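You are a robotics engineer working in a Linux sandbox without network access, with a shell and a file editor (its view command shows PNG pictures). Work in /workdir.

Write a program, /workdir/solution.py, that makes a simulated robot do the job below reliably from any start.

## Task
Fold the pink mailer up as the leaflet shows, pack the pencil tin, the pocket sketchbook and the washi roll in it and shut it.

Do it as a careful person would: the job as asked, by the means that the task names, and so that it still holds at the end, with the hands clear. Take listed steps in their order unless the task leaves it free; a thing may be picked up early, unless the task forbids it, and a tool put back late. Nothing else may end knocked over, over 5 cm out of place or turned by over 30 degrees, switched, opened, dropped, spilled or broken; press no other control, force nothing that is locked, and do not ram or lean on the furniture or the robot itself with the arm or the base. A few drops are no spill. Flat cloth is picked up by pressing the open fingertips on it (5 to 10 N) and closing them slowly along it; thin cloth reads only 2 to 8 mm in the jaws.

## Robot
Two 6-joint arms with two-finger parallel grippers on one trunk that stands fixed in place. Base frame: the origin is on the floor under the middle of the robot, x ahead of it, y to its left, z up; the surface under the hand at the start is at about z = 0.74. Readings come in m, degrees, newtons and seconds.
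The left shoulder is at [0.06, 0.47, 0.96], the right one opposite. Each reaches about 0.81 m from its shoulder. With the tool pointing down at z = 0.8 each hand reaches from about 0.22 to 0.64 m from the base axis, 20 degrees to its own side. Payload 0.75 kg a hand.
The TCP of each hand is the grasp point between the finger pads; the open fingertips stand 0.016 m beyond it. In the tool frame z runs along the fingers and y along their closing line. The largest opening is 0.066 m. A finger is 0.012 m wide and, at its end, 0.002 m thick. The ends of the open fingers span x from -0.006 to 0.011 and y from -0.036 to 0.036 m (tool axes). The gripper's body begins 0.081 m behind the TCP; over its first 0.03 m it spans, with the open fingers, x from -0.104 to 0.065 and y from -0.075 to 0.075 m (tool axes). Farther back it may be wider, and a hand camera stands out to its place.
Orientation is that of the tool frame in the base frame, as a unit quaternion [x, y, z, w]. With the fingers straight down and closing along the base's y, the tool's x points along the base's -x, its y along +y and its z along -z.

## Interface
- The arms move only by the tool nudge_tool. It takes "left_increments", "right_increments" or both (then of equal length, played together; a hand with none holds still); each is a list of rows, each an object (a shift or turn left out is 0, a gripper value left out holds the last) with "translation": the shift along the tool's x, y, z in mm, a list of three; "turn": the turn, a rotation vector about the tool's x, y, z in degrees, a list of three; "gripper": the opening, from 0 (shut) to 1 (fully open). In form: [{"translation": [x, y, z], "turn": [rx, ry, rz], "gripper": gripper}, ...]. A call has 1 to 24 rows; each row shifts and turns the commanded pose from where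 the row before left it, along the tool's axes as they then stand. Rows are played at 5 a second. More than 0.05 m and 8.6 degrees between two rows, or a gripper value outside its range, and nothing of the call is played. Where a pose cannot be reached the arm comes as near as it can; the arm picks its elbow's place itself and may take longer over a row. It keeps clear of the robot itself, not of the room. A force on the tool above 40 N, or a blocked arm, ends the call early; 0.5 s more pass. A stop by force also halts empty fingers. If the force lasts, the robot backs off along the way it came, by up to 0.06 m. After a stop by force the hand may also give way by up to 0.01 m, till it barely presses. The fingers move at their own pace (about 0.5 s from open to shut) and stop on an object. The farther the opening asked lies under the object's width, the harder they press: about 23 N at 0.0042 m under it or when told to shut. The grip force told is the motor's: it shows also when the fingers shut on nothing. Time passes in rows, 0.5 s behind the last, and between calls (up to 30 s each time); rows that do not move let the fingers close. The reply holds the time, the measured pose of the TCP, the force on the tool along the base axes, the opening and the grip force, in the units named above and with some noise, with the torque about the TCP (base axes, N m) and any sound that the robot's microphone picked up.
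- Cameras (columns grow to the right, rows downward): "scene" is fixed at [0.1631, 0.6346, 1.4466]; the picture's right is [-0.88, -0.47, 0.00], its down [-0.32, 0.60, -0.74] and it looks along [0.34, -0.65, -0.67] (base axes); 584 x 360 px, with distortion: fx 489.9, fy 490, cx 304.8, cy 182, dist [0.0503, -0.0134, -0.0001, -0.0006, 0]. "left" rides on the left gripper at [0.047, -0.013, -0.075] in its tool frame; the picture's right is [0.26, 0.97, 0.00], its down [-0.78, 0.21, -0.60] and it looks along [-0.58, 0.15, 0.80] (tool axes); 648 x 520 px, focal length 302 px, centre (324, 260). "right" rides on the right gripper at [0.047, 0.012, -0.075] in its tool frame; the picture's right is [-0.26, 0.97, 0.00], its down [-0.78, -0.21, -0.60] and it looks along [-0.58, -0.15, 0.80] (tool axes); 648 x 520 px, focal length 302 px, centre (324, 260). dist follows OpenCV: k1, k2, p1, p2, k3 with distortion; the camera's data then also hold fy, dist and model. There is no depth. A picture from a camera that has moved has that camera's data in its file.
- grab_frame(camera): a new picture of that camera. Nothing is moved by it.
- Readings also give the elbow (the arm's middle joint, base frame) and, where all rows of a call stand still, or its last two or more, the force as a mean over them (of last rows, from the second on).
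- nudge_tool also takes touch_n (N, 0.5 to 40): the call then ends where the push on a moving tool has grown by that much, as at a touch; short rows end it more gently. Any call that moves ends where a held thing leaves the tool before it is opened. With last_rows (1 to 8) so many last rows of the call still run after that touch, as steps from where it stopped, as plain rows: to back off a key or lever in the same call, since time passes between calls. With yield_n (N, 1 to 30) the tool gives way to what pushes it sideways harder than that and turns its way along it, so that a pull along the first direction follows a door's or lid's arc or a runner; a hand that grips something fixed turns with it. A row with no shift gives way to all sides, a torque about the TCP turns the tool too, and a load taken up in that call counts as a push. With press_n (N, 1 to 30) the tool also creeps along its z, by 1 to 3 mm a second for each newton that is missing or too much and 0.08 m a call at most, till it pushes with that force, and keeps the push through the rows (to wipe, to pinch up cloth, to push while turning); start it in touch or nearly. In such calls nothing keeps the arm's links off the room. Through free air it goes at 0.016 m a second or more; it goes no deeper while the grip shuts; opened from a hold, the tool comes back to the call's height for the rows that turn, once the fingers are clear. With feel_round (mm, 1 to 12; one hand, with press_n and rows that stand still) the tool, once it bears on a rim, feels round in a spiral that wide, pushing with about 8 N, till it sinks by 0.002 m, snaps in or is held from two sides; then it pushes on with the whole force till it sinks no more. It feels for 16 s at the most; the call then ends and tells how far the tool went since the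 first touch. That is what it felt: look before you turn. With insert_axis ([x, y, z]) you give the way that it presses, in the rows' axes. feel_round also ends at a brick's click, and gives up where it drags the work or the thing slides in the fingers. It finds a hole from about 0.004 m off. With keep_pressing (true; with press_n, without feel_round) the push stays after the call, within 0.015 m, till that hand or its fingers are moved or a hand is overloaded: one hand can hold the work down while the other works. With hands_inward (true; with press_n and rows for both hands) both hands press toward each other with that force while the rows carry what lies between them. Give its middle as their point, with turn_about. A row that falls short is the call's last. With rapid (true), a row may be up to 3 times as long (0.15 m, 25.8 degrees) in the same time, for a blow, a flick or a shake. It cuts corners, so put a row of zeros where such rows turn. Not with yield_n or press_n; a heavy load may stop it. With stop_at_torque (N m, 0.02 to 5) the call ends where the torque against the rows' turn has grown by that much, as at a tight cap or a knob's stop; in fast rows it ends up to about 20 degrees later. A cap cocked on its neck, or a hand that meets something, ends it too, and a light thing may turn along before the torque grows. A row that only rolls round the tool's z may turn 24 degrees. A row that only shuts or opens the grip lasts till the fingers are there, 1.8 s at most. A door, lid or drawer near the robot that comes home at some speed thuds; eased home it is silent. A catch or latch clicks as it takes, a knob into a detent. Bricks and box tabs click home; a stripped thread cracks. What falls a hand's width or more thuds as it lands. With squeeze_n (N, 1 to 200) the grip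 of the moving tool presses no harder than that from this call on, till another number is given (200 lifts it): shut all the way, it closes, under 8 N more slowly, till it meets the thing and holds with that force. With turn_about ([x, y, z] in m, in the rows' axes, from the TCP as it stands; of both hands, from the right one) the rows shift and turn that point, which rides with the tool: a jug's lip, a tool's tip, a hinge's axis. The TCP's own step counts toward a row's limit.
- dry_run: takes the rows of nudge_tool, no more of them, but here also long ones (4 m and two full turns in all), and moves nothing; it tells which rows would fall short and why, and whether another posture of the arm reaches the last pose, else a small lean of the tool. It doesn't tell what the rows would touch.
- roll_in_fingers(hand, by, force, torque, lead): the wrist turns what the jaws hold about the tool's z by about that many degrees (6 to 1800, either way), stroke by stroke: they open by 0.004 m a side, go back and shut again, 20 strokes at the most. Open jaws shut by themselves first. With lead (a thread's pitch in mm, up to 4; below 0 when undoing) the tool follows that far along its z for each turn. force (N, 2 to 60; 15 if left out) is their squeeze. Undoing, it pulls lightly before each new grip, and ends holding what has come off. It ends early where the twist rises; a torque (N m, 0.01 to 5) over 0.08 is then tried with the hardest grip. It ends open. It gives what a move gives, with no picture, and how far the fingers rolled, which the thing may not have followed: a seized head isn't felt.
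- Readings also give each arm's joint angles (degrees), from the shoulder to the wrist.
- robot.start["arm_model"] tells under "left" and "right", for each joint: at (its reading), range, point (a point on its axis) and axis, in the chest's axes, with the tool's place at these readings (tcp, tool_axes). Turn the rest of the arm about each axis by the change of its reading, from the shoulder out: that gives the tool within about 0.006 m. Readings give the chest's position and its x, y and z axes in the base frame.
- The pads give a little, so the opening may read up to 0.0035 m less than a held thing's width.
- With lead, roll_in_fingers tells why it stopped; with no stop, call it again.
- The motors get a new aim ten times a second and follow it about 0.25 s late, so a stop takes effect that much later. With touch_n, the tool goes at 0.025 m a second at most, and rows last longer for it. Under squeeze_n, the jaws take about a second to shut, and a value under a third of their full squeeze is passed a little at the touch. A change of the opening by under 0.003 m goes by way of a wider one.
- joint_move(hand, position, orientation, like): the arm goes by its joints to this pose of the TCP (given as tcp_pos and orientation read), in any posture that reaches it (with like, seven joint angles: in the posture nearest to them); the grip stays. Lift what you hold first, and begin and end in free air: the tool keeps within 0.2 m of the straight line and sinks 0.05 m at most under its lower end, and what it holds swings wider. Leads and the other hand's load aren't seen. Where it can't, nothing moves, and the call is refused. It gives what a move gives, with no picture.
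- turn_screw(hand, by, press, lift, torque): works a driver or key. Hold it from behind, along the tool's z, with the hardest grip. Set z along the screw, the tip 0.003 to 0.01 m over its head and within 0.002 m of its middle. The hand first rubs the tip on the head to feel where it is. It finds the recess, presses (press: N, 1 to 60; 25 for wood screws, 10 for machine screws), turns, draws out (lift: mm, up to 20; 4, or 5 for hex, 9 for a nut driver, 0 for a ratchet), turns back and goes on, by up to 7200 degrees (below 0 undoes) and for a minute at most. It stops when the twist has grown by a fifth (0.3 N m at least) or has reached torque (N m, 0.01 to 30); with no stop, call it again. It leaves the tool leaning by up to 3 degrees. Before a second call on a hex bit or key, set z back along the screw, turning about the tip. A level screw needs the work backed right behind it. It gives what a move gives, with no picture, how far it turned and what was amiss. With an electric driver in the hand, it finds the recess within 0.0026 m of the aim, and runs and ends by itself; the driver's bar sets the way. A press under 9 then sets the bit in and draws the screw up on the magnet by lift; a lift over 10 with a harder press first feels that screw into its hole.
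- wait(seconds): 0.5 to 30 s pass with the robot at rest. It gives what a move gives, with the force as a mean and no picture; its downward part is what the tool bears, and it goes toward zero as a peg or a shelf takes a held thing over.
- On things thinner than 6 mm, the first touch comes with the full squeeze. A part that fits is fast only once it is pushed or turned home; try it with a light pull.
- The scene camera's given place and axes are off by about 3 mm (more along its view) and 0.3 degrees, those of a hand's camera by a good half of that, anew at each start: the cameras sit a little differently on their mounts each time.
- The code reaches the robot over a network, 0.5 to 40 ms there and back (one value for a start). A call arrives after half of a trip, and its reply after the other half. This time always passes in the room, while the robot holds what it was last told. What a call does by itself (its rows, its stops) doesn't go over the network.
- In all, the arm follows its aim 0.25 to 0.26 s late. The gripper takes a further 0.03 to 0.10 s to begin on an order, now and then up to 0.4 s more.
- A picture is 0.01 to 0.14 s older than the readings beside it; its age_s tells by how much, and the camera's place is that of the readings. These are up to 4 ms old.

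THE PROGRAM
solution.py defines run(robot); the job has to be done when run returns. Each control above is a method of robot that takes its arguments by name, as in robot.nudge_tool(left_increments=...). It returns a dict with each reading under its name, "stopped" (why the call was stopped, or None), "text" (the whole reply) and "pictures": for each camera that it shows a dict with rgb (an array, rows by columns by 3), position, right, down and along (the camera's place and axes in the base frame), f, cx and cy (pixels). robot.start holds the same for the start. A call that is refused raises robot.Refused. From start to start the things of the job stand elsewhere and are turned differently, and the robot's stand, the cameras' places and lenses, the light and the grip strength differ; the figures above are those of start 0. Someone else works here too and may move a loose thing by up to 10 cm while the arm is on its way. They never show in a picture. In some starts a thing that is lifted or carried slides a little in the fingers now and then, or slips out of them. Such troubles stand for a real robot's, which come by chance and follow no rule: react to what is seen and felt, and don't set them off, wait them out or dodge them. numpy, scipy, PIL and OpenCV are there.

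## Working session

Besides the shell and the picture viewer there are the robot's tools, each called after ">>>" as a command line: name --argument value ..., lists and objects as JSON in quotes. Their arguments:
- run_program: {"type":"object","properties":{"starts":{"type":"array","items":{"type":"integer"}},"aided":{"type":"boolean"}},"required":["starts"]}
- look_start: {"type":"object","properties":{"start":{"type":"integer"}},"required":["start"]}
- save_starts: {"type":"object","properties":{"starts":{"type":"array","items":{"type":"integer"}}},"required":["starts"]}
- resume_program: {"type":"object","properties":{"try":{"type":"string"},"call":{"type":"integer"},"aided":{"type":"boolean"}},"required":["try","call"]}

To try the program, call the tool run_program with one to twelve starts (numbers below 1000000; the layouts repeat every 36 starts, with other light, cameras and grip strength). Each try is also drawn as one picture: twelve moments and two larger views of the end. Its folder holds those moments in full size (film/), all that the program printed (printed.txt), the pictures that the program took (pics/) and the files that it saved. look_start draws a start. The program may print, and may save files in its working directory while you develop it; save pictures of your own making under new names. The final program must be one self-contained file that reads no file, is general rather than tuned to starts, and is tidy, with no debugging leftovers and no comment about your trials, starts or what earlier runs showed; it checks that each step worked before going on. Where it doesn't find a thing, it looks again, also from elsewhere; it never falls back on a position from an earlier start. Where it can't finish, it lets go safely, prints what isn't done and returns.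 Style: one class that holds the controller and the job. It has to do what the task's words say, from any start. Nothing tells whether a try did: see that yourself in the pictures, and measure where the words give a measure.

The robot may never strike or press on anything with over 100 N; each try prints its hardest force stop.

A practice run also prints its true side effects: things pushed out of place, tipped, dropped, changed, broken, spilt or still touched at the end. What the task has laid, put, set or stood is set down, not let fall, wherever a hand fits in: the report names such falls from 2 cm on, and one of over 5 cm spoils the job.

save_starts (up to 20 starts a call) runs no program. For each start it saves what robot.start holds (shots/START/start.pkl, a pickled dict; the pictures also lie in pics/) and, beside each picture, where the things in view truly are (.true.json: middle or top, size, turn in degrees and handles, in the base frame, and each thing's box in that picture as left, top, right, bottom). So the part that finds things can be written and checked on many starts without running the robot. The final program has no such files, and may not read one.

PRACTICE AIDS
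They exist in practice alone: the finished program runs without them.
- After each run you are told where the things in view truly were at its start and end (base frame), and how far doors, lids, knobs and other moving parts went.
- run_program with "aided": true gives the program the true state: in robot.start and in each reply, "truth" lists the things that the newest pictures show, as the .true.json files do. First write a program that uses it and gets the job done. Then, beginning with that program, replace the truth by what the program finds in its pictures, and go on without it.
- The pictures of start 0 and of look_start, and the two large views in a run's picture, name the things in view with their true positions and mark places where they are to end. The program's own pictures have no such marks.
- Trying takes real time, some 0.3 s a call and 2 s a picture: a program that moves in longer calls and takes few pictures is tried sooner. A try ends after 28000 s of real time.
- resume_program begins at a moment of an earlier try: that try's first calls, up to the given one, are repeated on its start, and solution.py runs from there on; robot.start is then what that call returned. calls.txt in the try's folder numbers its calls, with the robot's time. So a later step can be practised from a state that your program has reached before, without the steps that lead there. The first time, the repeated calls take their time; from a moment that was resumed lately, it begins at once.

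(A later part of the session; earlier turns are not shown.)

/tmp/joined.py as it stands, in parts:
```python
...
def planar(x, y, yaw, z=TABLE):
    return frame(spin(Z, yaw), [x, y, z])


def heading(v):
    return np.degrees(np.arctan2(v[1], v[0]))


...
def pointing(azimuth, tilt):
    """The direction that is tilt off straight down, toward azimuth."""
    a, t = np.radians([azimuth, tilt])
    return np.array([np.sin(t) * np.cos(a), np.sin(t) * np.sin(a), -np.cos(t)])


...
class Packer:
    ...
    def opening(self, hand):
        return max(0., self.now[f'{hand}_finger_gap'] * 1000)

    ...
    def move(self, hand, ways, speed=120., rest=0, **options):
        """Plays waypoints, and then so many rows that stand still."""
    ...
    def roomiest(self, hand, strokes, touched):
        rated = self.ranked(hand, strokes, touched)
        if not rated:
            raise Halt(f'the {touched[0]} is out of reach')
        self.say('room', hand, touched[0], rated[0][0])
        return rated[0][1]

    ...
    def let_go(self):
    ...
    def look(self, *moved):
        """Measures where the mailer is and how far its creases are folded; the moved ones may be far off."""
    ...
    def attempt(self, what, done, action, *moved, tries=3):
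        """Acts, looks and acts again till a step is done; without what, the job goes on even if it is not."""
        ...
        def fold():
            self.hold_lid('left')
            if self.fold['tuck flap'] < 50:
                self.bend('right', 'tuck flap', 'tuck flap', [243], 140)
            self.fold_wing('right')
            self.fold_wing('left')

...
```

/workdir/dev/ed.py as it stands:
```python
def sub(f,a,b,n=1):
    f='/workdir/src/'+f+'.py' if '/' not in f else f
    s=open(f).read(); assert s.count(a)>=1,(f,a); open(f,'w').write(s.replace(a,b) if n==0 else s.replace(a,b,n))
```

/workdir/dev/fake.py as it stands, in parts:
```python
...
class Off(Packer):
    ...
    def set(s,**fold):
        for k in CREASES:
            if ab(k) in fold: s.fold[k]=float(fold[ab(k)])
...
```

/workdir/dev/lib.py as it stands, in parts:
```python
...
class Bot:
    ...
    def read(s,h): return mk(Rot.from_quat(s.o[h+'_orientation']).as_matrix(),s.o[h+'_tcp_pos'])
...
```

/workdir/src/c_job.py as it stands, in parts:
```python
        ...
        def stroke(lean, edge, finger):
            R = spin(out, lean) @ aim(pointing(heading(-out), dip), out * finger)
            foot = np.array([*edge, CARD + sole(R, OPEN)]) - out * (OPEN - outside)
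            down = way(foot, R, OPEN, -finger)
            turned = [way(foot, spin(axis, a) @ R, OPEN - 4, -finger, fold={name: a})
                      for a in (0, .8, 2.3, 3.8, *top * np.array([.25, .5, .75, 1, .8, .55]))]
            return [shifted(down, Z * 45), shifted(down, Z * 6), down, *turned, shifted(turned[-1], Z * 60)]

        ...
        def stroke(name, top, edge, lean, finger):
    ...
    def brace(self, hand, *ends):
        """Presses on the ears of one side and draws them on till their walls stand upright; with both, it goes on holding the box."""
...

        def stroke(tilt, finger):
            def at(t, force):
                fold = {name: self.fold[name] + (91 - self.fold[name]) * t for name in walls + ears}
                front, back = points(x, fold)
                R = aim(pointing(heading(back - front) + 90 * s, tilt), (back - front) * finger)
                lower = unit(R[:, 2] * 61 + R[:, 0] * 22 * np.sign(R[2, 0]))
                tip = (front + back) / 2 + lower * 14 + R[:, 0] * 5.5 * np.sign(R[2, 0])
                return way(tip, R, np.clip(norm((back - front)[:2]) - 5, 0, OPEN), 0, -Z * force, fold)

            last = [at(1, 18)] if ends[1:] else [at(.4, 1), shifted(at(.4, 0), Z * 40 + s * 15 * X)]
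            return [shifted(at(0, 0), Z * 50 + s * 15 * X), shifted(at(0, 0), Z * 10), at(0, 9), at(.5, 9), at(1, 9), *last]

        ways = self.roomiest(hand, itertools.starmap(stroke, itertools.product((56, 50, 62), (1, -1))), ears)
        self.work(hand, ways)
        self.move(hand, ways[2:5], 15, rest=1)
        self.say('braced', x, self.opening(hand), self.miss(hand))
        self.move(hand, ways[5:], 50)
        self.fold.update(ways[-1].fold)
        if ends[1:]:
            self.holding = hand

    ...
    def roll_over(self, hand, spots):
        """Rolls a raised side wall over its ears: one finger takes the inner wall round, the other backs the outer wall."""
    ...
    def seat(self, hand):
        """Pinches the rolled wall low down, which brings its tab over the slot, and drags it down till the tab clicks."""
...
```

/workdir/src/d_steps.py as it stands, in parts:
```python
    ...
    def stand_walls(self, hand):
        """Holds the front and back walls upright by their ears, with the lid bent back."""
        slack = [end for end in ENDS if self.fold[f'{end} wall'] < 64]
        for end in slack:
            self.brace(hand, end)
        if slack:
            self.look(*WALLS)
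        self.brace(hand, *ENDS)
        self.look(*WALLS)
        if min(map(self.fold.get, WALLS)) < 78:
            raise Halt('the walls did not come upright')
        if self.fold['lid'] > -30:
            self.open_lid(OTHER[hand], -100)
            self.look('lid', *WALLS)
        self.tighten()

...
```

>>> resume_program --try "097_start29" --call 311 --aided true

```text
start 29: the program ran to its end; ended at 615 s after 21 calls; force stops 1, the hardest at 40 N; side effects: none; picture: runs/102_start29/film.png
truly, at the start (base frame, m): pink mailer middle [0.366, -0.065, 0.741], turned -102.0 degrees; pencil tin middle [0.52, 0.273, 0.754], turned -90.0 degrees; pink mailer inside top [0.37, -0.066, 0.743], turned -102.0 degrees; pocket sketchbook middle [0.367, 0.285, 0.754], turned -11.0 degrees; washi roll middle [0.445, 0.279, 0.754], turned -95.0 degrees; pink mailer front wall middle [0.286, -0.048, 0.741], turned to 0.0 degrees (shut 90.0, open 0.0); pink mailer back wall middle [0.448, -0.083, 0.741], turned to -0.0 degrees (shut 90.0, open 0.0); pink mailer right outer wall middle [0.342, -0.178, 0.741], turned to -0.0 degrees (shut 90.0, open 0.0); pink mailer right front ear middle [0.265, -0.148, 0.741], turned to -0.0 degrees (shut 90.0, open 0.0); order board middle [0.445, 0.279, 0.745], turned -95.0 degrees; pink mailer left front ear middle [0.308, 0.052, 0.741], turned to -0.0 degrees (shut 90.0, open 0.0); pink mailer left outer wall middle [0.39, 0.047, 0.741], turned to -0.0 degrees (shut 90.0, open 0.0); pink mailer right back ear middle [0.425, -0.182, 0.741], turned to 0.0 degrees (shut 90.0, open 0.0); pink mailer right wall top middle [0.335, -0.212, 0.741], turned to -0.0 degrees (shut 90.0, open 0.0); pink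 mailer left back ear middle [0.468, 0.018, 0.741], turned to 0.0 degrees (shut 90.0, open 0.0); pink mailer left wall top middle [0.398, 0.081, 0.741], turned to -0.0 degrees (shut 90.0, open 0.0)
truly, at the end (base frame, m): pink mailer middle [0.336, -0.056, 0.741], turned -92.0 degrees; pencil tin middle [0.52, 0.273, 0.754], turned -90.0 degrees; pink mailer inside top [0.34, -0.056, 0.743], turned -92.0 degrees; pocket sketchbook middle [0.367, 0.285, 0.754], turned -11.0 degrees; washi roll middle [0.445, 0.279, 0.754], turned -95.0 degrees; pink mailer right lid wing middle [0.433, -0.154, 0.843], turned to 21.6 degrees (shut 90.0, open 0.0); pink mailer tuck flap middle [0.481, -0.062, 0.908], turned to 0.2 degrees (shut 90.0, open 0.0); pink mailer left inner wall middle [0.343, 0.098, 0.812], turned to 18.2 degrees (shut 90.0, open 0.0); pink mailer left lid wing middle [0.448, 0.034, 0.839], turned to 0.3 degrees (shut 90.0, open 0.0); pink mailer lid middle [0.444, -0.061, 0.839], turned to 3.2 degrees (shut 90.0, open 0.0); pink mailer left wall top middle [0.342, 0.079, 0.783], turned to 1.1 degrees (shut 90.0, open 0.0); pink mailer right back ear middle [0.381, -0.138, 0.779], turned to 88.8 degrees (shut 90.0, open 0.0); pink mailer left front ear middle [0.3, 0.026, 0.777], turned to 87.6 degrees (shut 90.0, open 0.0); pink mailer left back ear middle [0.388, 0.023, 0.779], turned to 87.6 degrees (shut 90.0, open 0.0); pink mailer right front ear middle [0.293, -0.137, 0.777], turned to 83.3 degrees (shut 90.0, open 0.0); pink mailer left outer wall middle [0.341, 0.052, 0.761], turned to 38.9 degrees (shut 90.0, open 0.0)
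truly, parts that move: pink mailer front wall turns from 90 (shut) to 0 (open) degrees: 0 at the start, 0 to 138.2 on the way, 71.2 at the end; pink mailer back wall turns from 90 (shut) to 0 (open) degrees: -0 at the start, -0.1 to 140.5 on the way, 58.5 at the end; pink mailer right outer wall turns from 90 (shut) to 0 (open) degrees: -0 at the start, -0.1 to 4.1 on the way, 0.2 at the end; pink mailer right front ear turns from 90 (shut) to 0 (open) degrees: -0 at the start, -6.6 to 171.3 on the way, 83.3 at the end; pink mailer left front ear turns from 90 (shut) to 0 (open) degrees: -0 at the start, -6.6 to 167.7 on the way, 87.6 at the end; pink mailer left outer wall turns from 90 (shut) to 0 (open) degrees: -0 at the start, -0.1 to 88.8 on the way, 38.9 at the end; pink mailer right back ear turns from 90 (shut) to 0 (open) degrees: 0 at the start, -7 to 170.3 on the way, 88.8 at the end; pink mailer right wall top turns from 90 (shut) to 0 (open) degrees: -0 at the start, -0.7 to 7.3 on the way, 1.2 at the end
```

```bash
cd /workdir; ./o 102_start29 311 400 | cut -c1-190; ./o 097_start29 | tail -8 | cut -c1-170
```

```text
311 MARK STAGE roll the left wall over 0s
311 place [345. -50.]
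311 MARK locking the left wall 0s
311 room right right front ear 10.0
311 travel right 36 14 16
312 . r 17 F [0.4 -0.1 2.2] ask [0. 0. 0.] tip [82.1 -49.5 113.5] miss [2.3 -1. -1.7] gap 0.0 bias [-0.2 0.2 -0. ]
313 . r 2 F [-1.1 -1.4 1.8] ask [0. 0. 0.] tip [68.3 -48.9 73.5] miss [3.5 -0.5 -1.7] gap 0.0 bias [-0.2 0.2 -0.1]
314 . r 1 F [-1.6 -1.9 0.6] ask [0. 0. 0.] tip [64.6 -49.5 74.2] miss [-0.1 -1. -1. ] gap 0.0 bias [-0.2 0.2 -0.1]
315 . r 19 F [-4.5 -4.6 17.4] ask [0. 0. -9.] tip [65.7 -12.7 52.7] miss [1.4 1.9 -0.6] gap 0.0 bias [-0.2 0.2 -0.1]
316 braced 116 0.0 [1.4 1.9 -0.6] FW=93 BW=58 LFE=88 LBE=88
317 . r 8 F [3.6 2.3 -3.7] ask [0. 0. 0.] tip [77.2 -33.9 104. ] miss [-2.3 0.2 1.2] gap 0.0 bias [-0.2 0.2 -0.1]
317 TROUBLE the right back ear is out of reach
317 travel left 40 14 1
318 . l 2 F [-3. 3.9 -0.6] ask [0. 0. 0.] tip [-100.5 -8.5 221.6] miss [-0.1 -0.2 -1.4] gap 65.9 bias [0.1 -0.2 -0.1]
318 travel right 35 14 9
319 . r 12 F [-0.2 -0.2 -3.2] ask [0. 0. 0.] tip [101.9 31.2 224.3] miss [-1.8 -0.4 0.6] gap 65.6 bias [-0.2 0.2 -0.1]
322 LOOK 1072/1203 (338,-51,-92) d(1,-8,-1) LOW=39 LWT=0 LIW=18 RFE=84 err -1.0 -0.1 -0.5
322 MARK locking the left wall 13s
322 TROUBLE the right back ear is out of reach
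322 travel left 40 14 1
323 . l 2 F [3.4 -4.6 0. ] ask [0. 0. 0.] tip [-100.8 -7.9 223.6] miss [-0.4 0.3 0.6] gap 65.9 bias [0.1 -0.2 -0.1]
323 travel right 40 14 1
324 . r 2 F [4.3 3.4 0.6] ask [0. 0. 0.] tip [102.4 30.9 224.3] miss [-1.3 -0.7 0.5] gap 65.6 bias [-0.2 0.2 -0.1]
327 LOOK 1075/1238 (339,-51,-92) d(0,0,-0) LOW=39 LWT=2 LIW=17 err -1.0 0.2 -0.5
327 MARK locking the left wall 17s
327 TROUBLE the right back ear is out of reach
327 travel left 40 14 1
328 . l 2 F [2.1 -2.4 -0.2] ask [0. 0. 0.] tip [-101. -8.6 223.8] miss [-0.6 -0.4 0.8] gap 65.9 bias [0.1 -0.2 -0.1]
328 travel right 40 14 1
329 . r 2 F [4.2 3.3 0.8] ask [0. 0. 0.] tip [102.5 30.5 224.4] miss [-1.2 -1.1 0.6] gap 65.6 bias [-0.3 0.2 -0. ]
332 LOOK 1077/1237 (339,-51,-92) d(0,-0,0) LOW=39 LWT=4 LIW=15(!18) err -0.9 0.2 -0.5
332 HALT locking the left wall: the right back ear is out of reach
332 MARK end 21s
384 braced 56.1 [9.6 -5.1 -14.2] BW=60 FW=71 LFE=87 LBE=87
388 LOOK 90/251 (245,-45,-102) d(-7,-41,-15) FW=65(!71) BW=64(!60) L=91(!-25) LFE=74(!87) LBE=98(!87) LOW=59 LWT=69(!36) LIW=102(!70) RFE=90(!86) RBE=93(!83) err 0.0 -0.9
392 LOOK 137/411 (253,-37,-105) d(-10,6,-3) FW=27(!71) BW=56(!60) L=70(!-25) LFE=74(!87) LBE=101(!87) LOW=59(!50) LWT=71(!36) LIW=104(!70) RFE=57(!86) RBE=80(!83) RLW=35(
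392 TROUBLE the mailer is not seen as it should be
399 LOOK 121/592 (261,-64,-93) d(25,14,11) FW=25(!71) BW=59(!63) L=72(!-34) LFE=77(!87) LBE=101(!87) LOW=93(!48) LWT=33(!36) LIW=105(!70) RFE=56(!86) RBE=78(!70) RLW=30(!
404 LOOK 135/540 (270,-98,-89) d(33,11,4) FW=26(!71) BW=54(!63) L=89(!-34) TF=7 LFE=79(!87) LBE=99(!87) LOW=41(!48) LWT=-15(!36) LIW=90(!70) RFE=37(!86) RBE=78(!70) RLW=-
404 HALT the mailer is not seen as it should be
404 MARK end 817s
```

```bash
cd /workdir; cat dev/feas.py; cat dev/fake.py
```

```text
from fake import *
import multiprocessing as mp
class F(Off):
    def say(s,*a):
        if a[0]=='room': s.rooms.append(a[3])
        if a[0]=='plan': s.rooms.append(a[2])
        if a[0] in('hold','seat'): s.rooms.append(a[1])
        if a[0]=='nip': s.rooms.append(a[2])
    def explain(s,*a): pass
    def mark(s): pass
    def travel(s,hand,to): s.goal[hand]=s.box@to.pose; s.gap[hand]=to.gap
    def move(s,h,w,*a,**k): s.goal[h]=s.box@w[-1].pose; s.gap[h]=w[-1].gap
    def settle(s,*a): pass
    def opening(s,h): return 60
    def route(s,hand,*a):
        r=super().route(hand,*a); s.rooms.append(s.reach(hand,r,0).min()); return r
P=dict(LIW=20,RIW=20,RLW=18)
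E=dict(P,FW=57,BW=57,LFE=85,LBE=85,RFE=85,RBE=85)
def left(s):
    s.brace('right','front'); s.brace('right','back'); s.brace('right',*ENDS); s.open_lid('left',-100); s.set(L=-45)
    s.roll_over('left'); s.seat('left',True)
def right(s):
    s.lift('right','right outer wall','right inner wall',[(214,-20)],100,[(-81,0,66)],1.5,16); s.set(ROW=48,RWT=3)
    s.roll_over('right'); s.seat('right',False)
def lid(s):
    s.hold_lid('left'); s.bend('right','tuck flap','tuck flap',[243],140); s.fold_wing('right'); s.fold_wing('left')
def close(s):
    s.lower_lid('right'); s.set(L=21); s.tuck('right')
LW=dict(E,FW=83,BW=83,L=-45,LOW=90,LWT=84,LIW=96,LFE=90,LBE=90,RFE=90,RBE=90)
RW=dict(LW,ROW=90,RWT=80,RIW=100)
ST={'nipL':({},lambda s:s.start('left inner wall')),
 'nipR':({},lambda s:s.start('right inner wall')),
 'nipW':({},lambda s:s.start('right lid wing')),
 'back1':(P,lambda s:s.lift('right','back wall','right lid wing',[(103,196.5)],108,[(-20,0),(-40,0),(-60,0),(-60,-25)],1.5)),
 'nipF':(dict(P,BW=66),lambda s:s.start('front wall')),
 'front':(dict(P,BW=66,FW=16),lambda s:s.lift('right','front wall','front wall',[(24,-114.3),(44,-114.3),(62,-114.3)],144,[(-25,30),(-45,30),(-60,25),(-100,20)],3,22)),
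 'back2':(dict(P,BW=40,L=2),lambda s:s.bend_back_wall()),
 **{'ear'+h[0]+e[0]:(dict(P,BW=57 if h=='right' else 67,L=6,RLW=26,FW=62 if h=='right' else 72),lambda s,h=h,e=e:s.swing(h,e)) for h in HANDS for e in('front','back')},
 'liftL':(E,lambda s:s.lift('left','left outer wall','left inner wall',[(-214,-20)],100,[(20,0),(40,0),(0,0)],1.5,16)),'left':(dict(E,LOW=48,LWT=3),left),'again':(dict(E,LOW=50,LWT=30,LIW=70,L=-45,FW=88,BW=88),lambda s:s.roll_over('left')),'right':(LW,right),'lid':(RW,lid),'close':(dict(RW,LLW=95,RLW=90,TF=70),close)}
def one(a):
    name,p=a; s=F(planar(*p[:3]),**ST[name][0]); s.rear=(*p,np.inf)[3]; s.rooms=[]; t=time.time()
    try: ST[name][1](s); e=''
    except Halt as x: e='X'
    return ','.join('%.0f'%r for r in s.rooms)+e, time.time()-t
if __name__=='__main__':
    names=sys.argv[1].split(','); poses=eval(sys.argv[2])
    with mp.Pool(2) as pool: R=pool.map(one,[(n,p) for p in poses for n in names],1)
    print(names,['%.1f'%np.mean([r[1] for r in R[i::len(names)]]) for i in range(len(names))])
    for i,p in enumerate(poses): print(*p,':',' | '.join(r[0] for r in R[i*len(names):][:len(names)]))
import sys; sys.path.insert(0,'/workdir/dev')
from harness import *
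class FakeRobot:
    def __init__(s,n=29):
        s.start=pickle.load(open(f'/workdir/shots/{n}/start.pkl','rb')); s.o={k:v for k,v in s.start.items() if k not in('pictures','truth','text')}; s.o['stopped']=None; s.o['text']=''; s.calls=0; s.rows=0
        s.T={h:frame(Rotation.from_quat(s.o[h+'_orientation']).as_matrix(),np.array(s.o[h+'_tcp_pos'])*1000) for h in HANDS}
    def nudge_tool(s,**a):
        s.calls+=1
        for h in HANDS:
            for r in a.get(h+'_increments',[]):
                s.rows+=1
                assert norm(r.get('translation',[0,0,0]))<=50 and norm(r.get('turn',[0,0,0]))<=8.6
                s.T[h]=s.T[h]@frame(spin(r.get('turn',[0,0,0]),1),r.get('translation',[0,0,0]))
                if 'gripper' in r: s.o[h+'_finger_gap']=max(r['gripper']*.066,.06*('squeeze_n' in a))
            q=inverse(h,s.T[h]); s.o[h+'_joint angles']=np.insert(q,2,0); s.o[h+'_tcp_pos']=s.T[h][:3,3]/1000; s.o[h+'_orientation']=Rotation.from_matrix(s.T[h][:3,:3]).as_quat()
        return dict(s.o)
    def wait(s,seconds): return dict(s.o)
class Off(Packer):
    quiet=('braced','lid','rolled','released','press','pinched','closed','carried','pressed','slid','travel','tool')
    def __init__(s,box,**fold):
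        super().__init__(FakeRobot()); s.box=box; s.t=time.time()
        s.bias={h:np.zeros(6) for h in HANDS}
        s.set(**fold)
    def set(s,**fold):
        for k in CREASES:
            if ab(k) in fold: s.fold[k]=float(fold[ab(k)])
    def say(s,*a):
        if isinstance(a[0],list): return
        if a[0]=='travel' and a[2]<5 or a[0] not in s.quiet: print(*[round(float(x),1) if isinstance(x,float) else x for x in a],f'({time.time()-s.t:.1f}s)'); s.t=time.time()
    def peek(s,*a): return ''
    def miss(s,h): return np.zeros(3)
    def explain(s,hand,ways,touched):
        out=[]
        for w in ways:
            fold={**s.fold,**w.fold}; P=panel_poses(fold); q=inverse(hand,s.box@w.pose)
            t=[(s.reach(hand,w.pose[None],w.gap)[0],'reach%s'%np.minimum(q-LIMITS[0],LIMITS[1]-q).argmin())]
            if s.holding==OTHER[hand]: t.append((hand_distance(w.pose,w.gap,s.arm_points(s.holding,s.here(s.holding)))-4,'hand'))
            for n in CREASES:
                c=apply(P[n],panel_points(n)); c=c[c[:,2]>5]
                t.append((hand_distance(w.pose,w.gap,c,BODY)-5,'B'+ab(n)))
                if n not in touched: t.append((hand_distance(w.pose,w.gap,c,FINGERS)+2,'F'+ab(n)))
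            out.append('%.0f:%s'%min(t))
        print('   ',' '.join(out),ways[1].pose[:3,2].round(2)*100,ways[-2].pose[:3,2].round(2)*100,ways[1].pose[:3,0].round(1))
    def roomiest(s,hand,strokes,touched):
        strokes=list(strokes)
        try: w=super().roomiest(hand,strokes,touched)
        except Halt:
            s.explain(hand,max(strokes,key=lambda k:s.clearance(hand,k,touched)),touched); raise
        if s.clearance(hand,w,touched)<3: s.explain(hand,w,touched)
        return w
```

```bash
cd /workdir/dev; python - <<'E'
from ed import sub
sub('c_job', """        def stroke(tilt, finger):
            def at(t, force):""", """        def stroke(turn, tilt, finger):
            def at(t, force):""")
sub('c_job', "R = aim(pointing(heading(back - front) + 90 * s, tilt), (back - front) * finger)", "R = aim(pointing(heading(back - front) + (90 - turn) * s, tilt), (back - front) * finger)")
sub('c_job', """        ways = self.roomiest(hand, itertools.starmap(stroke, itertools.product((56, 50, 62), (1, -1))), ears)""",
"""        strokes = itertools.starmap(stroke, itertools.product((0,) if ends[1:] else (0, 20, 35), (56, 50, 62), (1, -1)))
        ways = self.roomiest(hand, strokes, ears)""")
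sub('d_steps', """        slack = [end for end in ENDS if self.fold[f'{end} wall'] < 64]
        for end in slack:
            self.brace(hand, end)
        if slack:
            self.look(*WALLS)
""", """        for end, wall in zip(ENDS, WALLS):
            self.attempt(None, lambda: self.fold[wall] > 64, lambda: self.brace(hand, end), wall, tries=2)
""")
t=open('feas.py').read()
t=t.replace("s.roll_over('left'); s.seat('left',True)","s.roll_over('left',())").replace("s.roll_over('right'); s.seat('right',False)","s.roll_over('right',[(-81,y,66) for y in (0,-20,20)])").replace("s.roll_over('left'))","s.roll_over('left',()))")
t=t.replace("s.brace('right','back'); s.brace('right',*ENDS)","s.set(FW=72); s.brace('right','back'); s.set(BW=70); s.brace('right',*ENDS)")
t=t.replace(" 'liftL':"," 'over':(dict(E,LOW=89,LWT=70,LIW=106,L=-45,FW=88,BW=88),lambda s:s.roll_over('left',())),\n 'liftL':")
open('feas.py','w').write(t)
E
python feas.py left,again,over,right "[(339,-51,-92),(345,-50,-90),(320,-50,-90),(340,0,-90),(310,0,-90),(360,-100,-90),(345,-120,-90)]"
```

```text
['left', 'again', 'over', 'right'] ['1.0', '0.2', '0.2', '1.7']
339 -51 -92 : 10,-4,-2,10,10 | 9 | 10 | 5,5
345 -50 -90 : 10,-3,-2,10,10 | 8 | 10 | 5,5
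320 -50 -90 : 10,-3,-2,10,10 | 5 | 10 | 5,5
340 0 -90 : 10,-5,-2,10,10 | 6 | 10 | 5,5
310 0 -90 : 2,-5,-2,10,10 | 3 | 10 | 5,5
360 -100 -90 : 10,-3,-2,10,10 | 8 | 10 | 5,5
345 -120 -90 : 10,-3,-2,10,10 | 5 | 10 | 5,5
```

```bash
cd /workdir/dev; cat > t60.py <<'E'
from fake import *
s=Off(planar(339,-51,-92),LIW=18,RIW=18,RLW=21,FW=72,BW=58,LFE=88,LBE=88,RFE=84,RBE=88,LOW=39,L=3)
s.brace('right','back')
s.set(BW=70)
s.brace('right',*ENDS)
E
python t60.py
```

```text
room right right back ear -4.5 (0.1s)
    3:reach4 8:reach4 7:reach3 1:reach3 -5:BRLW 3:reach3 6:reach4 [-63.  44. -64.] [-63.  44. -64.] [-0.7  0.   0.7]
room right right front ear -6.9 (0.2s)
    19:FRLW -1:BRLW -4:BRLW -4:BRLW -7:FRLW -7:FRLW [-83.  -4. -56.] [-83.   0. -56.] [-0.6 -0.   0.8]
travel right -7 -7 7 (0.0s)
```

```bash
cd /workdir/dev; python - <<'E'
from ed import sub
sub('c_job', "return way(tip, R, np.clip(norm((back - front)[:2]) - 5, 0, OPEN), 0, -Z * force, fold)",
 "return way(tip, R, np.clip(norm((back - front)[:2]) - 5, 0, OPEN), 0, -Z * force, {**fold, wing: self.fold[wing] / 3})")
sub('c_job', """        self.let_go()

        def points(x, fold):""", """        wing = f'{hand} lid wing'  # gives way if the hand brushes it
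        self.let_go()

        def points(x, fold):""")
sub('c_job', """        self.move(hand, ways[5:], 50)
        self.fold.update(ways[-1].fold)""", """        self.move(hand, ways[5:], 50)
        self.fold.update({name: ways[-1].fold[name] for name in walls + ears})""")
E
python t60.py; cd ..; ./r 097_start29 311
```

```text
room right right back ear -1.8 (0.1s)
    26:reach5 10:BRLW 6:BRLW -1:BRLW -2:BRLW -1:BRLW 22:reach5 [-88.   0. -47.] [-88.   0. -47.] [ 0.5  0.  -0.9]
travel right -4 -5 23 (0.1s)
room right right front ear -2.1 (0.1s)
    20:reach5 4:BRLW 3:BRLW -2:BRLW -2:BRLW -2:BRLW [-88.  -4. -47.] [-88.   0. -47.] [ 0.5  0.  -0.9]
travel right -9 -10 2 (0.0s)
```

>>> resume_program --try "097_start29" --call 311 --aided true

```text
start 29: the program ran to its end; ended at 816 s after 166 calls; force stops 0; side effects: none; picture: runs/103_start29/film.png
truly, at the start (base frame, m): pink mailer middle [0.366, -0.065, 0.741], turned -102.0 degrees; pencil tin middle [0.52, 0.273, 0.754], turned -90.0 degrees; pink mailer inside top [0.37, -0.066, 0.743], turned -102.0 degrees; pocket sketchbook middle [0.367, 0.285, 0.754], turned -11.0 degrees; washi roll middle [0.445, 0.279, 0.754], turned -95.0 degrees; pink mailer front wall middle [0.286, -0.048, 0.741], turned to 0.0 degrees (shut 90.0, open 0.0); pink mailer back wall middle [0.448, -0.083, 0.741], turned to -0.0 degrees (shut 90.0, open 0.0); pink mailer right outer wall middle [0.342, -0.178, 0.741], turned to -0.0 degrees (shut 90.0, open 0.0); pink mailer right front ear middle [0.265, -0.148, 0.741], turned to -0.0 degrees (shut 90.0, open 0.0); order board middle [0.445, 0.279, 0.745], turned -95.0 degrees; pink mailer left front ear middle [0.308, 0.052, 0.741],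 turned to -0.0 degrees (shut 90.0, open 0.0); pink mailer left outer wall middle [0.39, 0.047, 0.741], turned to -0.0 degrees (shut 90.0, open 0.0); pink mailer right back ear middle [0.425, -0.182, 0.741], turned to 0.0 degrees (shut 90.0, open 0.0); pink mailer right wall top middle [0.335, -0.212, 0.741], turned to -0.0 degrees (shut 90.0, open 0.0); pink mailer left back ear middle [0.468, 0.018, 0.741], turned to 0.0 degrees (shut 90.0, open 0.0); pink mailer left wall top middle [0.398, 0.081, 0.741], turned to -0.0 degrees (shut 90.0, open 0.0)
truly, at the end (base frame, m): pink mailer middle [0.337, -0.06, 0.741], turned -88.0 degrees; pencil tin middle [0.52, 0.273, 0.754], turned -90.0 degrees; pink mailer inside top [0.341, -0.06, 0.743], turned -88.0 degrees; pocket sketchbook middle [0.367, 0.285, 0.754], turned -11.0 degrees; washi roll middle [0.445, 0.279, 0.754], turned -95.0 degrees; pink mailer left lid wing middle [0.459, 0.04, 0.813], turned to 0.2 degrees (shut 90.0, open 0.0); pink mailer left inner wall middle [0.33, 0.102, 0.802], turned to 17.9 degrees (shut 90.0, open 0.0); pink mailer right lid wing middle [0.465, -0.149, 0.819], turned to 16.5 degrees (shut 90.0, open 0.0); pink mailer left back ear middle [0.377, 0.023, 0.778], turned to 87.8 degrees (shut 90.0, open 0.0); pink mailer left wall top middle [0.331, 0.08, 0.776], turned to 0.9 degrees (shut 90.0, open 0.0); pink mailer right back ear middle [0.384, -0.138, 0.778], turned to 89.1 degrees (shut 90.0, open 0.0); pink mailer left outer wall middle [0.333, 0.051, 0.758], turned to 31.6 degrees (shut 90.0, open 0.0); pink mailer lid middle [0.463, -0.055, 0.813], turned to -48.7 degrees (shut 90.0, open 0.0); pink mailer left front ear middle [0.294, 0.019, 0.777], turned to 87.6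 degrees (shut 90.0, open 0.0); pink mailer right front ear middle [0.3, -0.141, 0.777], turned to 89.7 degrees (shut 90.0, open 0.0); pink mailer back wall middle [0.402, -0.057, 0.77], turned to 65.0 degrees (shut 90.0, open 0.0)
truly, parts that move: pink mailer front wall turns from 90 (shut) to 0 (open) degrees: 0 at the start, 0 to 92.7 on the way, 71.2 at the end; pink mailer back wall turns from 90 (shut) to 0 (open) degrees: -0 at the start, -0 to 92.8 on the way, 65 at the end; pink mailer right outer wall turns from 90 (shut) to 0 (open) degrees: -0 at the start, -0 to 1.9 on the way, 0.6 at the end; pink mailer right front ear turns from 90 (shut) to 0 (open) degrees: -0 at the start, -0 to 100.3 on the way, 89.7 at the end; pink mailer left front ear turns from 90 (shut) to 0 (open) degrees: -0 at the start, -0 to 96.6 on the way, 87.6 at the end; pink mailer left outer wall turns from 90 (shut) to 0 (open) degrees: -0 at the start, -0 to 38.9 on the way, 31.6 at the end; pink mailer right back ear turns from 90 (shut) to 0 (open) degrees: 0 at the start, 0 to 101.5 on the way, 89.1 at the end; pink mailer right wall top turns from 90 (shut) to 0 (open) degrees: -0 at the start, -0 to 1.3 on the way, 1 at the end
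```

```bash
cd /workdir; ./o 103_start29 | cut -c1-170
```

```text
311 MARK STAGE roll the left wall over 0s
311 place [345. -50.]
311 MARK locking the left wall 0s
311 MARK 0s
316 braced 116 0.0 [2. 1.7 -0.6] FW=93 BW=58 LFE=88 LBE=88
322 LOOK 1073/1208 (337,-50,-92) d(1,-9,-2) FW=72 LWT=-3(!1) LIW=21(!18) RFE=84 err -1.2 0.5 0.1
322 MARK 11s
326 braced 116 0.0 [0.4 2.3 -0.4] BW=93 FW=71
332 LOOK 1091/1229 (340,-53,-89) d(3,2,3) BW=69 LWT=-3(!1) LIW=21(!18) RLW=17 err -0.9 0.2 0.2
336 braced 116 23.1 [1.6 1.5 1.4] BW=88 FW=84
341 LOOK 734/854 (340,-54,-89) d(1,1,-0) FW=85 BW=90 RLW=13 err 0.2 1.0 -0.3
344 lid [4.3 -2. 4.1]
349 LOOK 553/681 (340,-55,-89) d(0,0,0) FW=85 BW=89 L=-53 RBE=95 err 0.0 0.6 0.1
351 braced 22.1 [-0.2 0.3 2.1] BW=89 FW=85 LBE=88 LFE=88 LIW=18
356 rolled 31.9 [-6.5 2.6 -3.8] LBE=88 LOW=30 LFE=88 LWT=1 BW=89 LIW=18 FW=85
357 pinched 2.1 [-0.7 0.8 -3. ]
361 seated 2.0 [-2.7 -0. -4.6] 16.2 LBE=86 LOW=32 LFE=88 LWT=1 LIW=18 BW=90 FW=85
364 pinched 2.8 [0.2 -0.6 0.1]
368 seated 2.2 [-6.5 -4.5 -9.5] 15.5 LBE=82 LOW=21 LFE=83 LWT=1 LIW=18 BW=90 FW=86
371 pinched 1.7 [-0.9 0.2 -1.3]
375 seated 2.0 [-3. -0.5 -3.7] 19.8 LBE=86 LOW=31 LFE=85 LWT=1 LIW=18 BW=91 FW=86
386 LOOK 1319/1463 (339,-54,-88) d(-1,-1,1) FW=71 BW=65 LFE=86 LOW=33 LWT=-4(!1) LIW=22(!18) RBE=91 RIW=22 err -0.7 0.4 -0.2
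386 MARK locking the left wall 95s
391 braced 118 18.9 [0.2 2.2 2. ] BW=87 FW=81 LBE=88
396 LOOK 856/978 (339,-55,-88) d(1,0,-0) FW=82 BW=88 RFE=95 RIW=24(!19) err 0.8 0.7 0.0
398 braced 14.2 [-2.5 -0.8 2.4] BW=90 FW=84 LBE=88 LFE=85 LIW=18
402 rolled 31.5 [-6.9 1.9 -4.2] LBE=88 LFE=85 LOW=26 LWT=1 BW=90 LIW=18 FW=84
403 pinched 2.3 [-2. 0.3 -3.2]
407 seated 1.9 [-4.7 0.1 -4.2] 16.2 LOW=28 LBE=84 LFE=84 LWT=1 LIW=18 BW=91 FW=85
410 pinched 2.1 [0.2 -0.1 0.2]
414 seated 2.1 [-4.2 -0.3 -0.9] 22.2 LBE=85 LFE=84 LOW=26 LWT=1 LIW=18 BW=91 FW=85
417 pinched 2.0 [-0.4 1.4 1.4]
421 seated 2.2 [-3.6 0.8 0. ] 27.5 LBE=85 LFE=84 LOW=20 LWT=1 LIW=18 BW=92 FW=85
432 LOOK 1314/1446 (339,-54,-88) d(-1,-0,1) FW=71 BW=65 LOW=33 LWT=-2(!1) LIW=19 RFE=92 err -0.7 0.7 0.0
432 MARK locking the left wall 149s
436 braced 118 18.6 [1.3 1.6 1.8] BW=88 FW=82 LBE=88
441 LOOK 831/968 (339,-56,-88) d(1,-0,-0) FW=83 BW=89 RIW=25(!18) err 0.4 0.6 0.1
443 braced 13.1 [-1.1 -0.7 1.6] BW=91 FW=85 LBE=88 LFE=88 LIW=18
447 rolled 31.7 [-6.8 1.1 -4.1] LBE=88 LFE=88 LOW=27 LWT=1 BW=91 LIW=18 FW=85
448 pinched 2.0 [-0.9 -1. -3.4]
452 seated 2.0 [-3.4 -1.3 -4.6] 17.1 LOW=30 LBE=86 LFE=86 LWT=1 LIW=18 BW=92 FW=86
455 pinched 2.0 [1.4 -1. 0.4]
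459 seated 2.0 [-2.8 -1.4 -0.7] 23.6 LFE=86 LBE=87 LOW=31 LWT=1 LIW=18 BW=92 FW=86
462 pinched 2.4 [1.7 -1.1 -0.3]
466 seated 2.4 [-3. -1.5 -1.5] 24.7 LFE=86 LBE=86 LOW=28 LWT=1 LIW=18 BW=92 FW=86
477 LOOK 1308/1447 (339,-55,-87) d(-1,0,1) FW=71 BW=65 LOW=33 LWT=-4(!1) LIW=22(!18) err -0.6 0.5 0.2
477 HALT locking the left wall: it did not hold
477 MARK end 203s
```

```bash
cd /workdir/dev; python - <<'E'
from ed import sub
sub('c_job', "gap = min((87 - s * point[0]) / np.cos(np.radians(lean)), OPEN)", "gap = np.clip((87 - s * point[0]) / np.cos(np.radians(lean)), 13, OPEN)")
sub('c_job', """            if self.opening(hand) < 12:
""", """            if self.opening(hand) < 6.5:
                return
            if self.opening(hand) < 12:
""")
E
cd ..; ./r 103_start29 332; ls runs/103_start29/*.pkl
```

```text
runs/103_start29/state311.pkl
runs/103_start29/state322.pkl
runs/103_start29/state386.pkl
runs/103_start29/state432.pkl
runs/103_start29/state477.pkl
```

```bash
cd /workdir; ./r 103_start29 322
```

```text
(no output)
```

>>> resume_program --try "103_start29" --call 322 --aided true

```text
start 29: the program ran to its end; ended at 929 s after 256 calls; force stops 0; side effects: none; picture: runs/104_start29/film.png
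truly, at the start (base frame, m): pink mailer middle [0.366, -0.065, 0.741], turned -102.0 degrees; pencil tin middle [0.52, 0.273, 0.754], turned -90.0 degrees; pink mailer inside top [0.37, -0.066, 0.743], turned -102.0 degrees; pocket sketchbook middle [0.367, 0.285, 0.754], turned -11.0 degrees; washi roll middle [0.445, 0.279, 0.754], turned -95.0 degrees; pink mailer front wall middle [0.286, -0.048, 0.741], turned to 0.0 degrees (shut 90.0, open 0.0); pink mailer back wall middle [0.448, -0.083, 0.741], turned to -0.0 degrees (shut 90.0, open 0.0); pink mailer right outer wall middle [0.342, -0.178, 0.741], turned to -0.0 degrees (shut 90.0, open 0.0); pink mailer right front ear middle [0.265, -0.148, 0.741], turned to -0.0 degrees (shut 90.0, open 0.0); order board middle [0.445, 0.279, 0.745], turned -95.0 degrees; pink mailer left front ear middle [0.308, 0.052, 0.741], turned to -0.0 degrees (shut 90.0, open 0.0); pink mailer left outer wall middle [0.39, 0.047, 0.741], turned to -0.0 degrees (shut 90.0, open 0.0); pink mailer right back ear middle [0.425, -0.182, 0.741], turned to 0.0 degrees (shut 90.0, open 0.0); pink mailer right wall top middle [0.335, -0.212, 0.741], turned to -0.0 degrees (shut 90.0, open 0.0); pink mailer left back ear middle [0.468, 0.018, 0.741], turned to 0.0 degrees (shut 90.0, open 0.0); pink mailer left wall top middle [0.398, 0.081, 0.741], turned to -0.0 degrees (shut 90.0, open 0.0)
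truly, at the end (base frame, m): pink mailer middle [0.341, -0.009, 0.741], turned -88.0 degrees; pencil tin middle [0.52, 0.273, 0.754], turned -90.0 degrees; pink mailer inside top [0.345, -0.009, 0.743], turned -88.0 degrees; pocket sketchbook middle [0.367, 0.285, 0.754], turned -11.0 degrees; washi roll middle [0.445, 0.279, 0.754], turned -95.0 degrees; order board middle [0.445, 0.279, 0.745], turned -95.0 degrees; pink mailer left lid wing middle [0.427, 0.088, 0.838], turned to 0.2 degrees (shut 90.0, open 0.0); pink mailer left wall top middle [0.339, 0.071, 0.805], turned to 79.9 degrees (shut 90.0, open 0.0); pink mailer left outer wall middle [0.339, 0.074, 0.773], turned to 89.6 degrees (shut 90.0, open 0.0); pink mailer tuck flap middle [0.488, -0.005, 0.889], turned to 0.2 degrees (shut 90.0, open 0.0); pink mailer lid middle [0.43, -0.007, 0.838], turned to -48.3 degrees (shut 90.0, open 0.0); pink mailer left front ear middle [0.308, 0.07, 0.773], turned to 89.4 degrees (shut 90.0, open 0.0); pink mailer right lid wing middle [0.428, -0.101, 0.843], turned to 16.5 degrees (shut 90.0, open 0.0); pink mailer back wall middle [0.393, -0.008, 0.773], turned to 90.0 degrees (shut 90.0, open 0.0); pink mailer right wall top middle [0.343, -0.089, 0.805], turned to 79.8 degrees (shut 90.0, open 0.0); pink mailer right outer wall middle [0.343, -0.093, 0.773], turned to 89.6 degrees (shut 90.0, open 0.0)
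truly, parts that move: pink mailer front wall turns from 90 (shut) to 0 (open) degrees: 0 at the start, 0 to 92.7 on the way, 86.2 at the end; pink mailer back wall turns from 90 (shut) to 0 (open) degrees: -0 at the start, -0 to 92.8 on the way, 90 at the end; pink mailer right outer wall turns from 90 (shut) to 0 (open) degrees: -0 at the start, -0 to 90.4 on the way, 89.6 at the end; pink mailer right front ear turns from 90 (shut) to 0 (open) degrees: -0 at the start, -0 to 109 on the way, 89.4 at the end; pink mailer left front ear turns from 90 (shut) to 0 (open) degrees: -0 at the start, -0 to 90.1 on the way, 89.4 at the end; pink mailer left outer wall turns from 90 (shut) to 0 (open) degrees: -0 at the start, -0 to 90.4 on the way, 89.6 at the end; pink mailer right back ear turns from 90 (shut) to 0 (open) degrees: 0 at the start, 0 to 111 on the way, 89.5 at the end; pink mailer right wall top turns from 90 (shut) to 0 (open) degrees: -0 at the start, -0 to 97.9 on the way, 79.8 at the end
```

```bash
cd /workdir; ./o 104_start29 | cut -c1-170
```

```text
322 MARK STAGE roll the left wall over 0s
322 place [345. -50.]
322 MARK locking the left wall 0s
322 MARK 0s
326 braced 116 0.0 [-0.3 1.8 -0.4] BW=93 FW=71
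332 LOOK 1094/1225 (339,-53,-89) d(3,2,3) BW=69 LWT=-3(!1) LIW=21(!18) RLW=17 err -1.2 0.4 0.2
336 braced 116 22.9 [0.8 1.7 1.3] BW=89 FW=84
341 LOOK 752/863 (339,-55,-89) d(1,0,-0) FW=85 BW=91 RLW=11 err 0.2 0.4 0.1
344 lid [4.1 -2.3 4.3]
349 LOOK 532/666 (340,-55,-89) d(-0,0,0) FW=85 BW=91 L=-52 LIW=21(!18) RLW=15 err 0.0 0.8 0.1
351 braced 21.7 [-0.2 0.6 1.6] BW=90 FW=85 LBE=88 LFE=88 LIW=18
357 rolled 32.5 [-3. -0.5 -2.1] LIW=64 LOW=89 LBE=89 LFE=89 LWT=97 FW=86 BW=90
358 pinched 8.5 [0.4 -0.9 -1.3]
362 seated 8.5 [0.4 -1.2 -1.6] 19.9 LOW=90 LIW=110 LFE=90 LBE=90 LWT=70 BW=90 FW=86
365 pinched 8.5 [5.6 0.3 1.7]
369 seated 8.6 [5.3 -1.2 1.1] 24.8 LOW=90 LIW=111 LBE=90 LFE=90 LWT=69 BW=91 FW=86
372 pinched 9.3 [6.7 -0.9 3. ]
376 seated 9.4 [6. -2.1 2.1] 23.8 LOW=90 LIW=108 LBE=90 LWT=72 LFE=90 BW=91 FW=87
387 LOOK 1044/1183 (338,-59,-87) d(5,-2,2) FW=82 LOW=90 LWT=91(!74) LIW=56(!106) RBE=90 err -1.4 0.3 -0.1
387 MARK locking the left wall 101s
391 braced 116 23.1 [-1.1 0.1 1. ] BW=90 FW=90 LIW=105
396 LOOK 775/942 (338,-60,-87) d(1,0,-0) FW=92 BW=90 LWT=91(!74) LIW=59(!105) RBE=96 RIW=23(!19) err -0.2 0.6 -0.1
398 braced 21.9 [-1.2 0.2 0.6] BW=90 FW=91 LIW=105 LWT=74 LOW=90
403 rolled 32.2 [-7.4 1.6 -6.7] LOW=90 LIW=105 LWT=74 BW=90 FW=91
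404 pinched 8.8 [0.2 1.6 -3.7]
408 seated 8.9 [-0.9 -2.2 -5.9] 17.1 LOW=90 LIW=104 LWT=76 BW=90 FW=91
411 pinched 8.4 [1. 2.6 -2. ]
415 seated 8.4 [0. -0. -3.5] 17.9 LOW=90 LIW=103 LWT=77 BW=90 FW=91
418 pinched 8.8 [0.9 3.9 -2.1]
422 seated 8.8 [0.3 2. -3.1] 25.0 LOW=90 LIW=101 LWT=79 BW=90 FW=91
432 LOOK 1167/1335 (336,-59,-85) d(-1,-2,2) BW=82 LFE=94(!90) LOW=88 LWT=104(!79) LIW=77(!100) RBE=90 RIW=20 err -1.3 0.5 -0.1
432 MARK locking the left wall 172s
437 braced 116 22.8 [-1. 1.3 1.1] BW=90 FW=89 LIW=100 LWT=79
442 LOOK 712/864 (336,-61,-85) d(1,0,0) FW=90 BW=91 LWT=100(!79) LIW=76(!100) err 0.1 0.8 -0.3
444 braced 22.2 [-1.3 1. 0.5] BW=91 FW=89 LIW=100 LWT=79 LOW=90
449 rolled 32.1 [-7.9 1.1 -6.3] LOW=90 LIW=100 LWT=79 BW=91 FW=90
450 pinched 9.2 [0. 0.8 -3.6]
454 seated 8.5 [-1.2 -3.3 -6.1] 16.2 LOW=90 LIW=102 LWT=79 BW=91 FW=90
457 pinched 8.9 [1.7 2.7 -0.6]
461 seated 9.0 [1.2 0.9 -1.7] 21.9 LOW=90 LIW=101 LWT=80 BW=91 FW=90
464 NOTE heard: click
464 pinched 9.2 [2.7 3.3 -0. ]
468 seated 8.7 [2.1 1.9 -0.8] 21.7 LOW=90 LIW=100 LWT=80 BW=91 FW=90
478 LOOK 1035/1180 (333,-61,-82) d(0,-4,3) LOW=90 LWT=84(!80) LIW=96(!99) RBE=90 RIW=22(!18) err -1.5 0.5 -0.2
478 place [340. 0.]
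478 MARK 273s
478 slide right 6 6 {'front wall': (89.400941106784)} [0. 1. -100.]
485 pinched 1.7 [0.7 -0.1 -1. ]
493 LOOK 1077/1215 (343,-0,-89) d(0,3,1) FW=86 LWT=84(!80) LIW=96(!99) RLW=15 RIW=21 err -0.3 0.1 -0.3
493 MARK STAGE roll the right wall over 306s
493 MARK folding the right outer wall 306s
502 pressed [-1.9 -2.8 -1.8] [-1.7 0.7 -1.3]
510 LOOK 1058/1219 (343,-1,-89) d(1,0,-0) LWT=84(!80) LIW=96(!99) ROW=43 RWT=-4(!1) RIW=26(!19) err 0.3 -0.1 -0.1
510 MARK locking the right wall 349s
520 rolled 31.9 [2.9 -2.3 -4.4] RIW=63 ROW=89 RFE=89 RBE=89 RWT=98 FW=86
521 pinched 8.5 [2.1 -1.4 -3.5]
525 seated 8.5 [5.8 -3.2 -5.5] 14.2 ROW=90 RIW=103 RFE=90 RBE=90 RWT=77 FW=86
528 pinched 8.8 [0.7 -2.5 -1.7]
530 NOTE heard: click
532 seated 8.1 [5. -3.8 -4. ] 20.2 ROW=90 RIW=100 RFE=90 RBE=90 RWT=80 FW=86
542 LOOK 852/1023 (343,-5,-88) d(4,0,1) LWT=84(!80) LIW=96(!99) ROW=90 RWT=84(!80) RIW=96(!100) err 0.3 0.5 -0.5
542 place [340. 0.]
542 MARK STAGE pack the things 399s
542 MARK pencil tin 399s
545 pack pencil tin 5.0 [0. 0. -100.] [0. 0. -100.]
548 again 20.6 [-13.7 4.7 0. ]
548 TROUBLE the pencil tin has moved
551 pack pencil tin 5.0 [0. 0. -100.] [0. 0. -100.]
553 again 22.1 [-13.1 4.1 0. ]
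553 TROUBLE the pencil tin has moved
556 pack pencil tin 5.0 [0. 0. -100.] [0. 0. -100.]
558 again 21.0 [-12.5 5.1 0. ]
558 TROUBLE the pencil tin has moved
561 pack pencil tin 5.0 [0. 0. -100.] [0. 0. -100.]
563 again 22.5 [-12.5 4.3 0. ]
563 TROUBLE the pencil tin has moved
566 pack pencil tin 5.0 [0. 0. -100.] [0. 0. -100.]
568 again 22.3 [-12.8 5.4 0. ]
568 TROUBLE the pencil tin has moved
571 pack pencil tin 5.0 [0. 0. -100.] [0. 0. -100.]
573 again 21.8 [-13.4 4.4 0. ]
573 TROUBLE the pencil tin has moved
576 pack pencil tin 5.0 [0. 0. -100.] [0. 0. -100.]
578 again 21.9 [-13.2 4.1 0. ]
578 TROUBLE the pencil tin has moved
578 HALT packing the pencil tin
578 MARK end 431s
```

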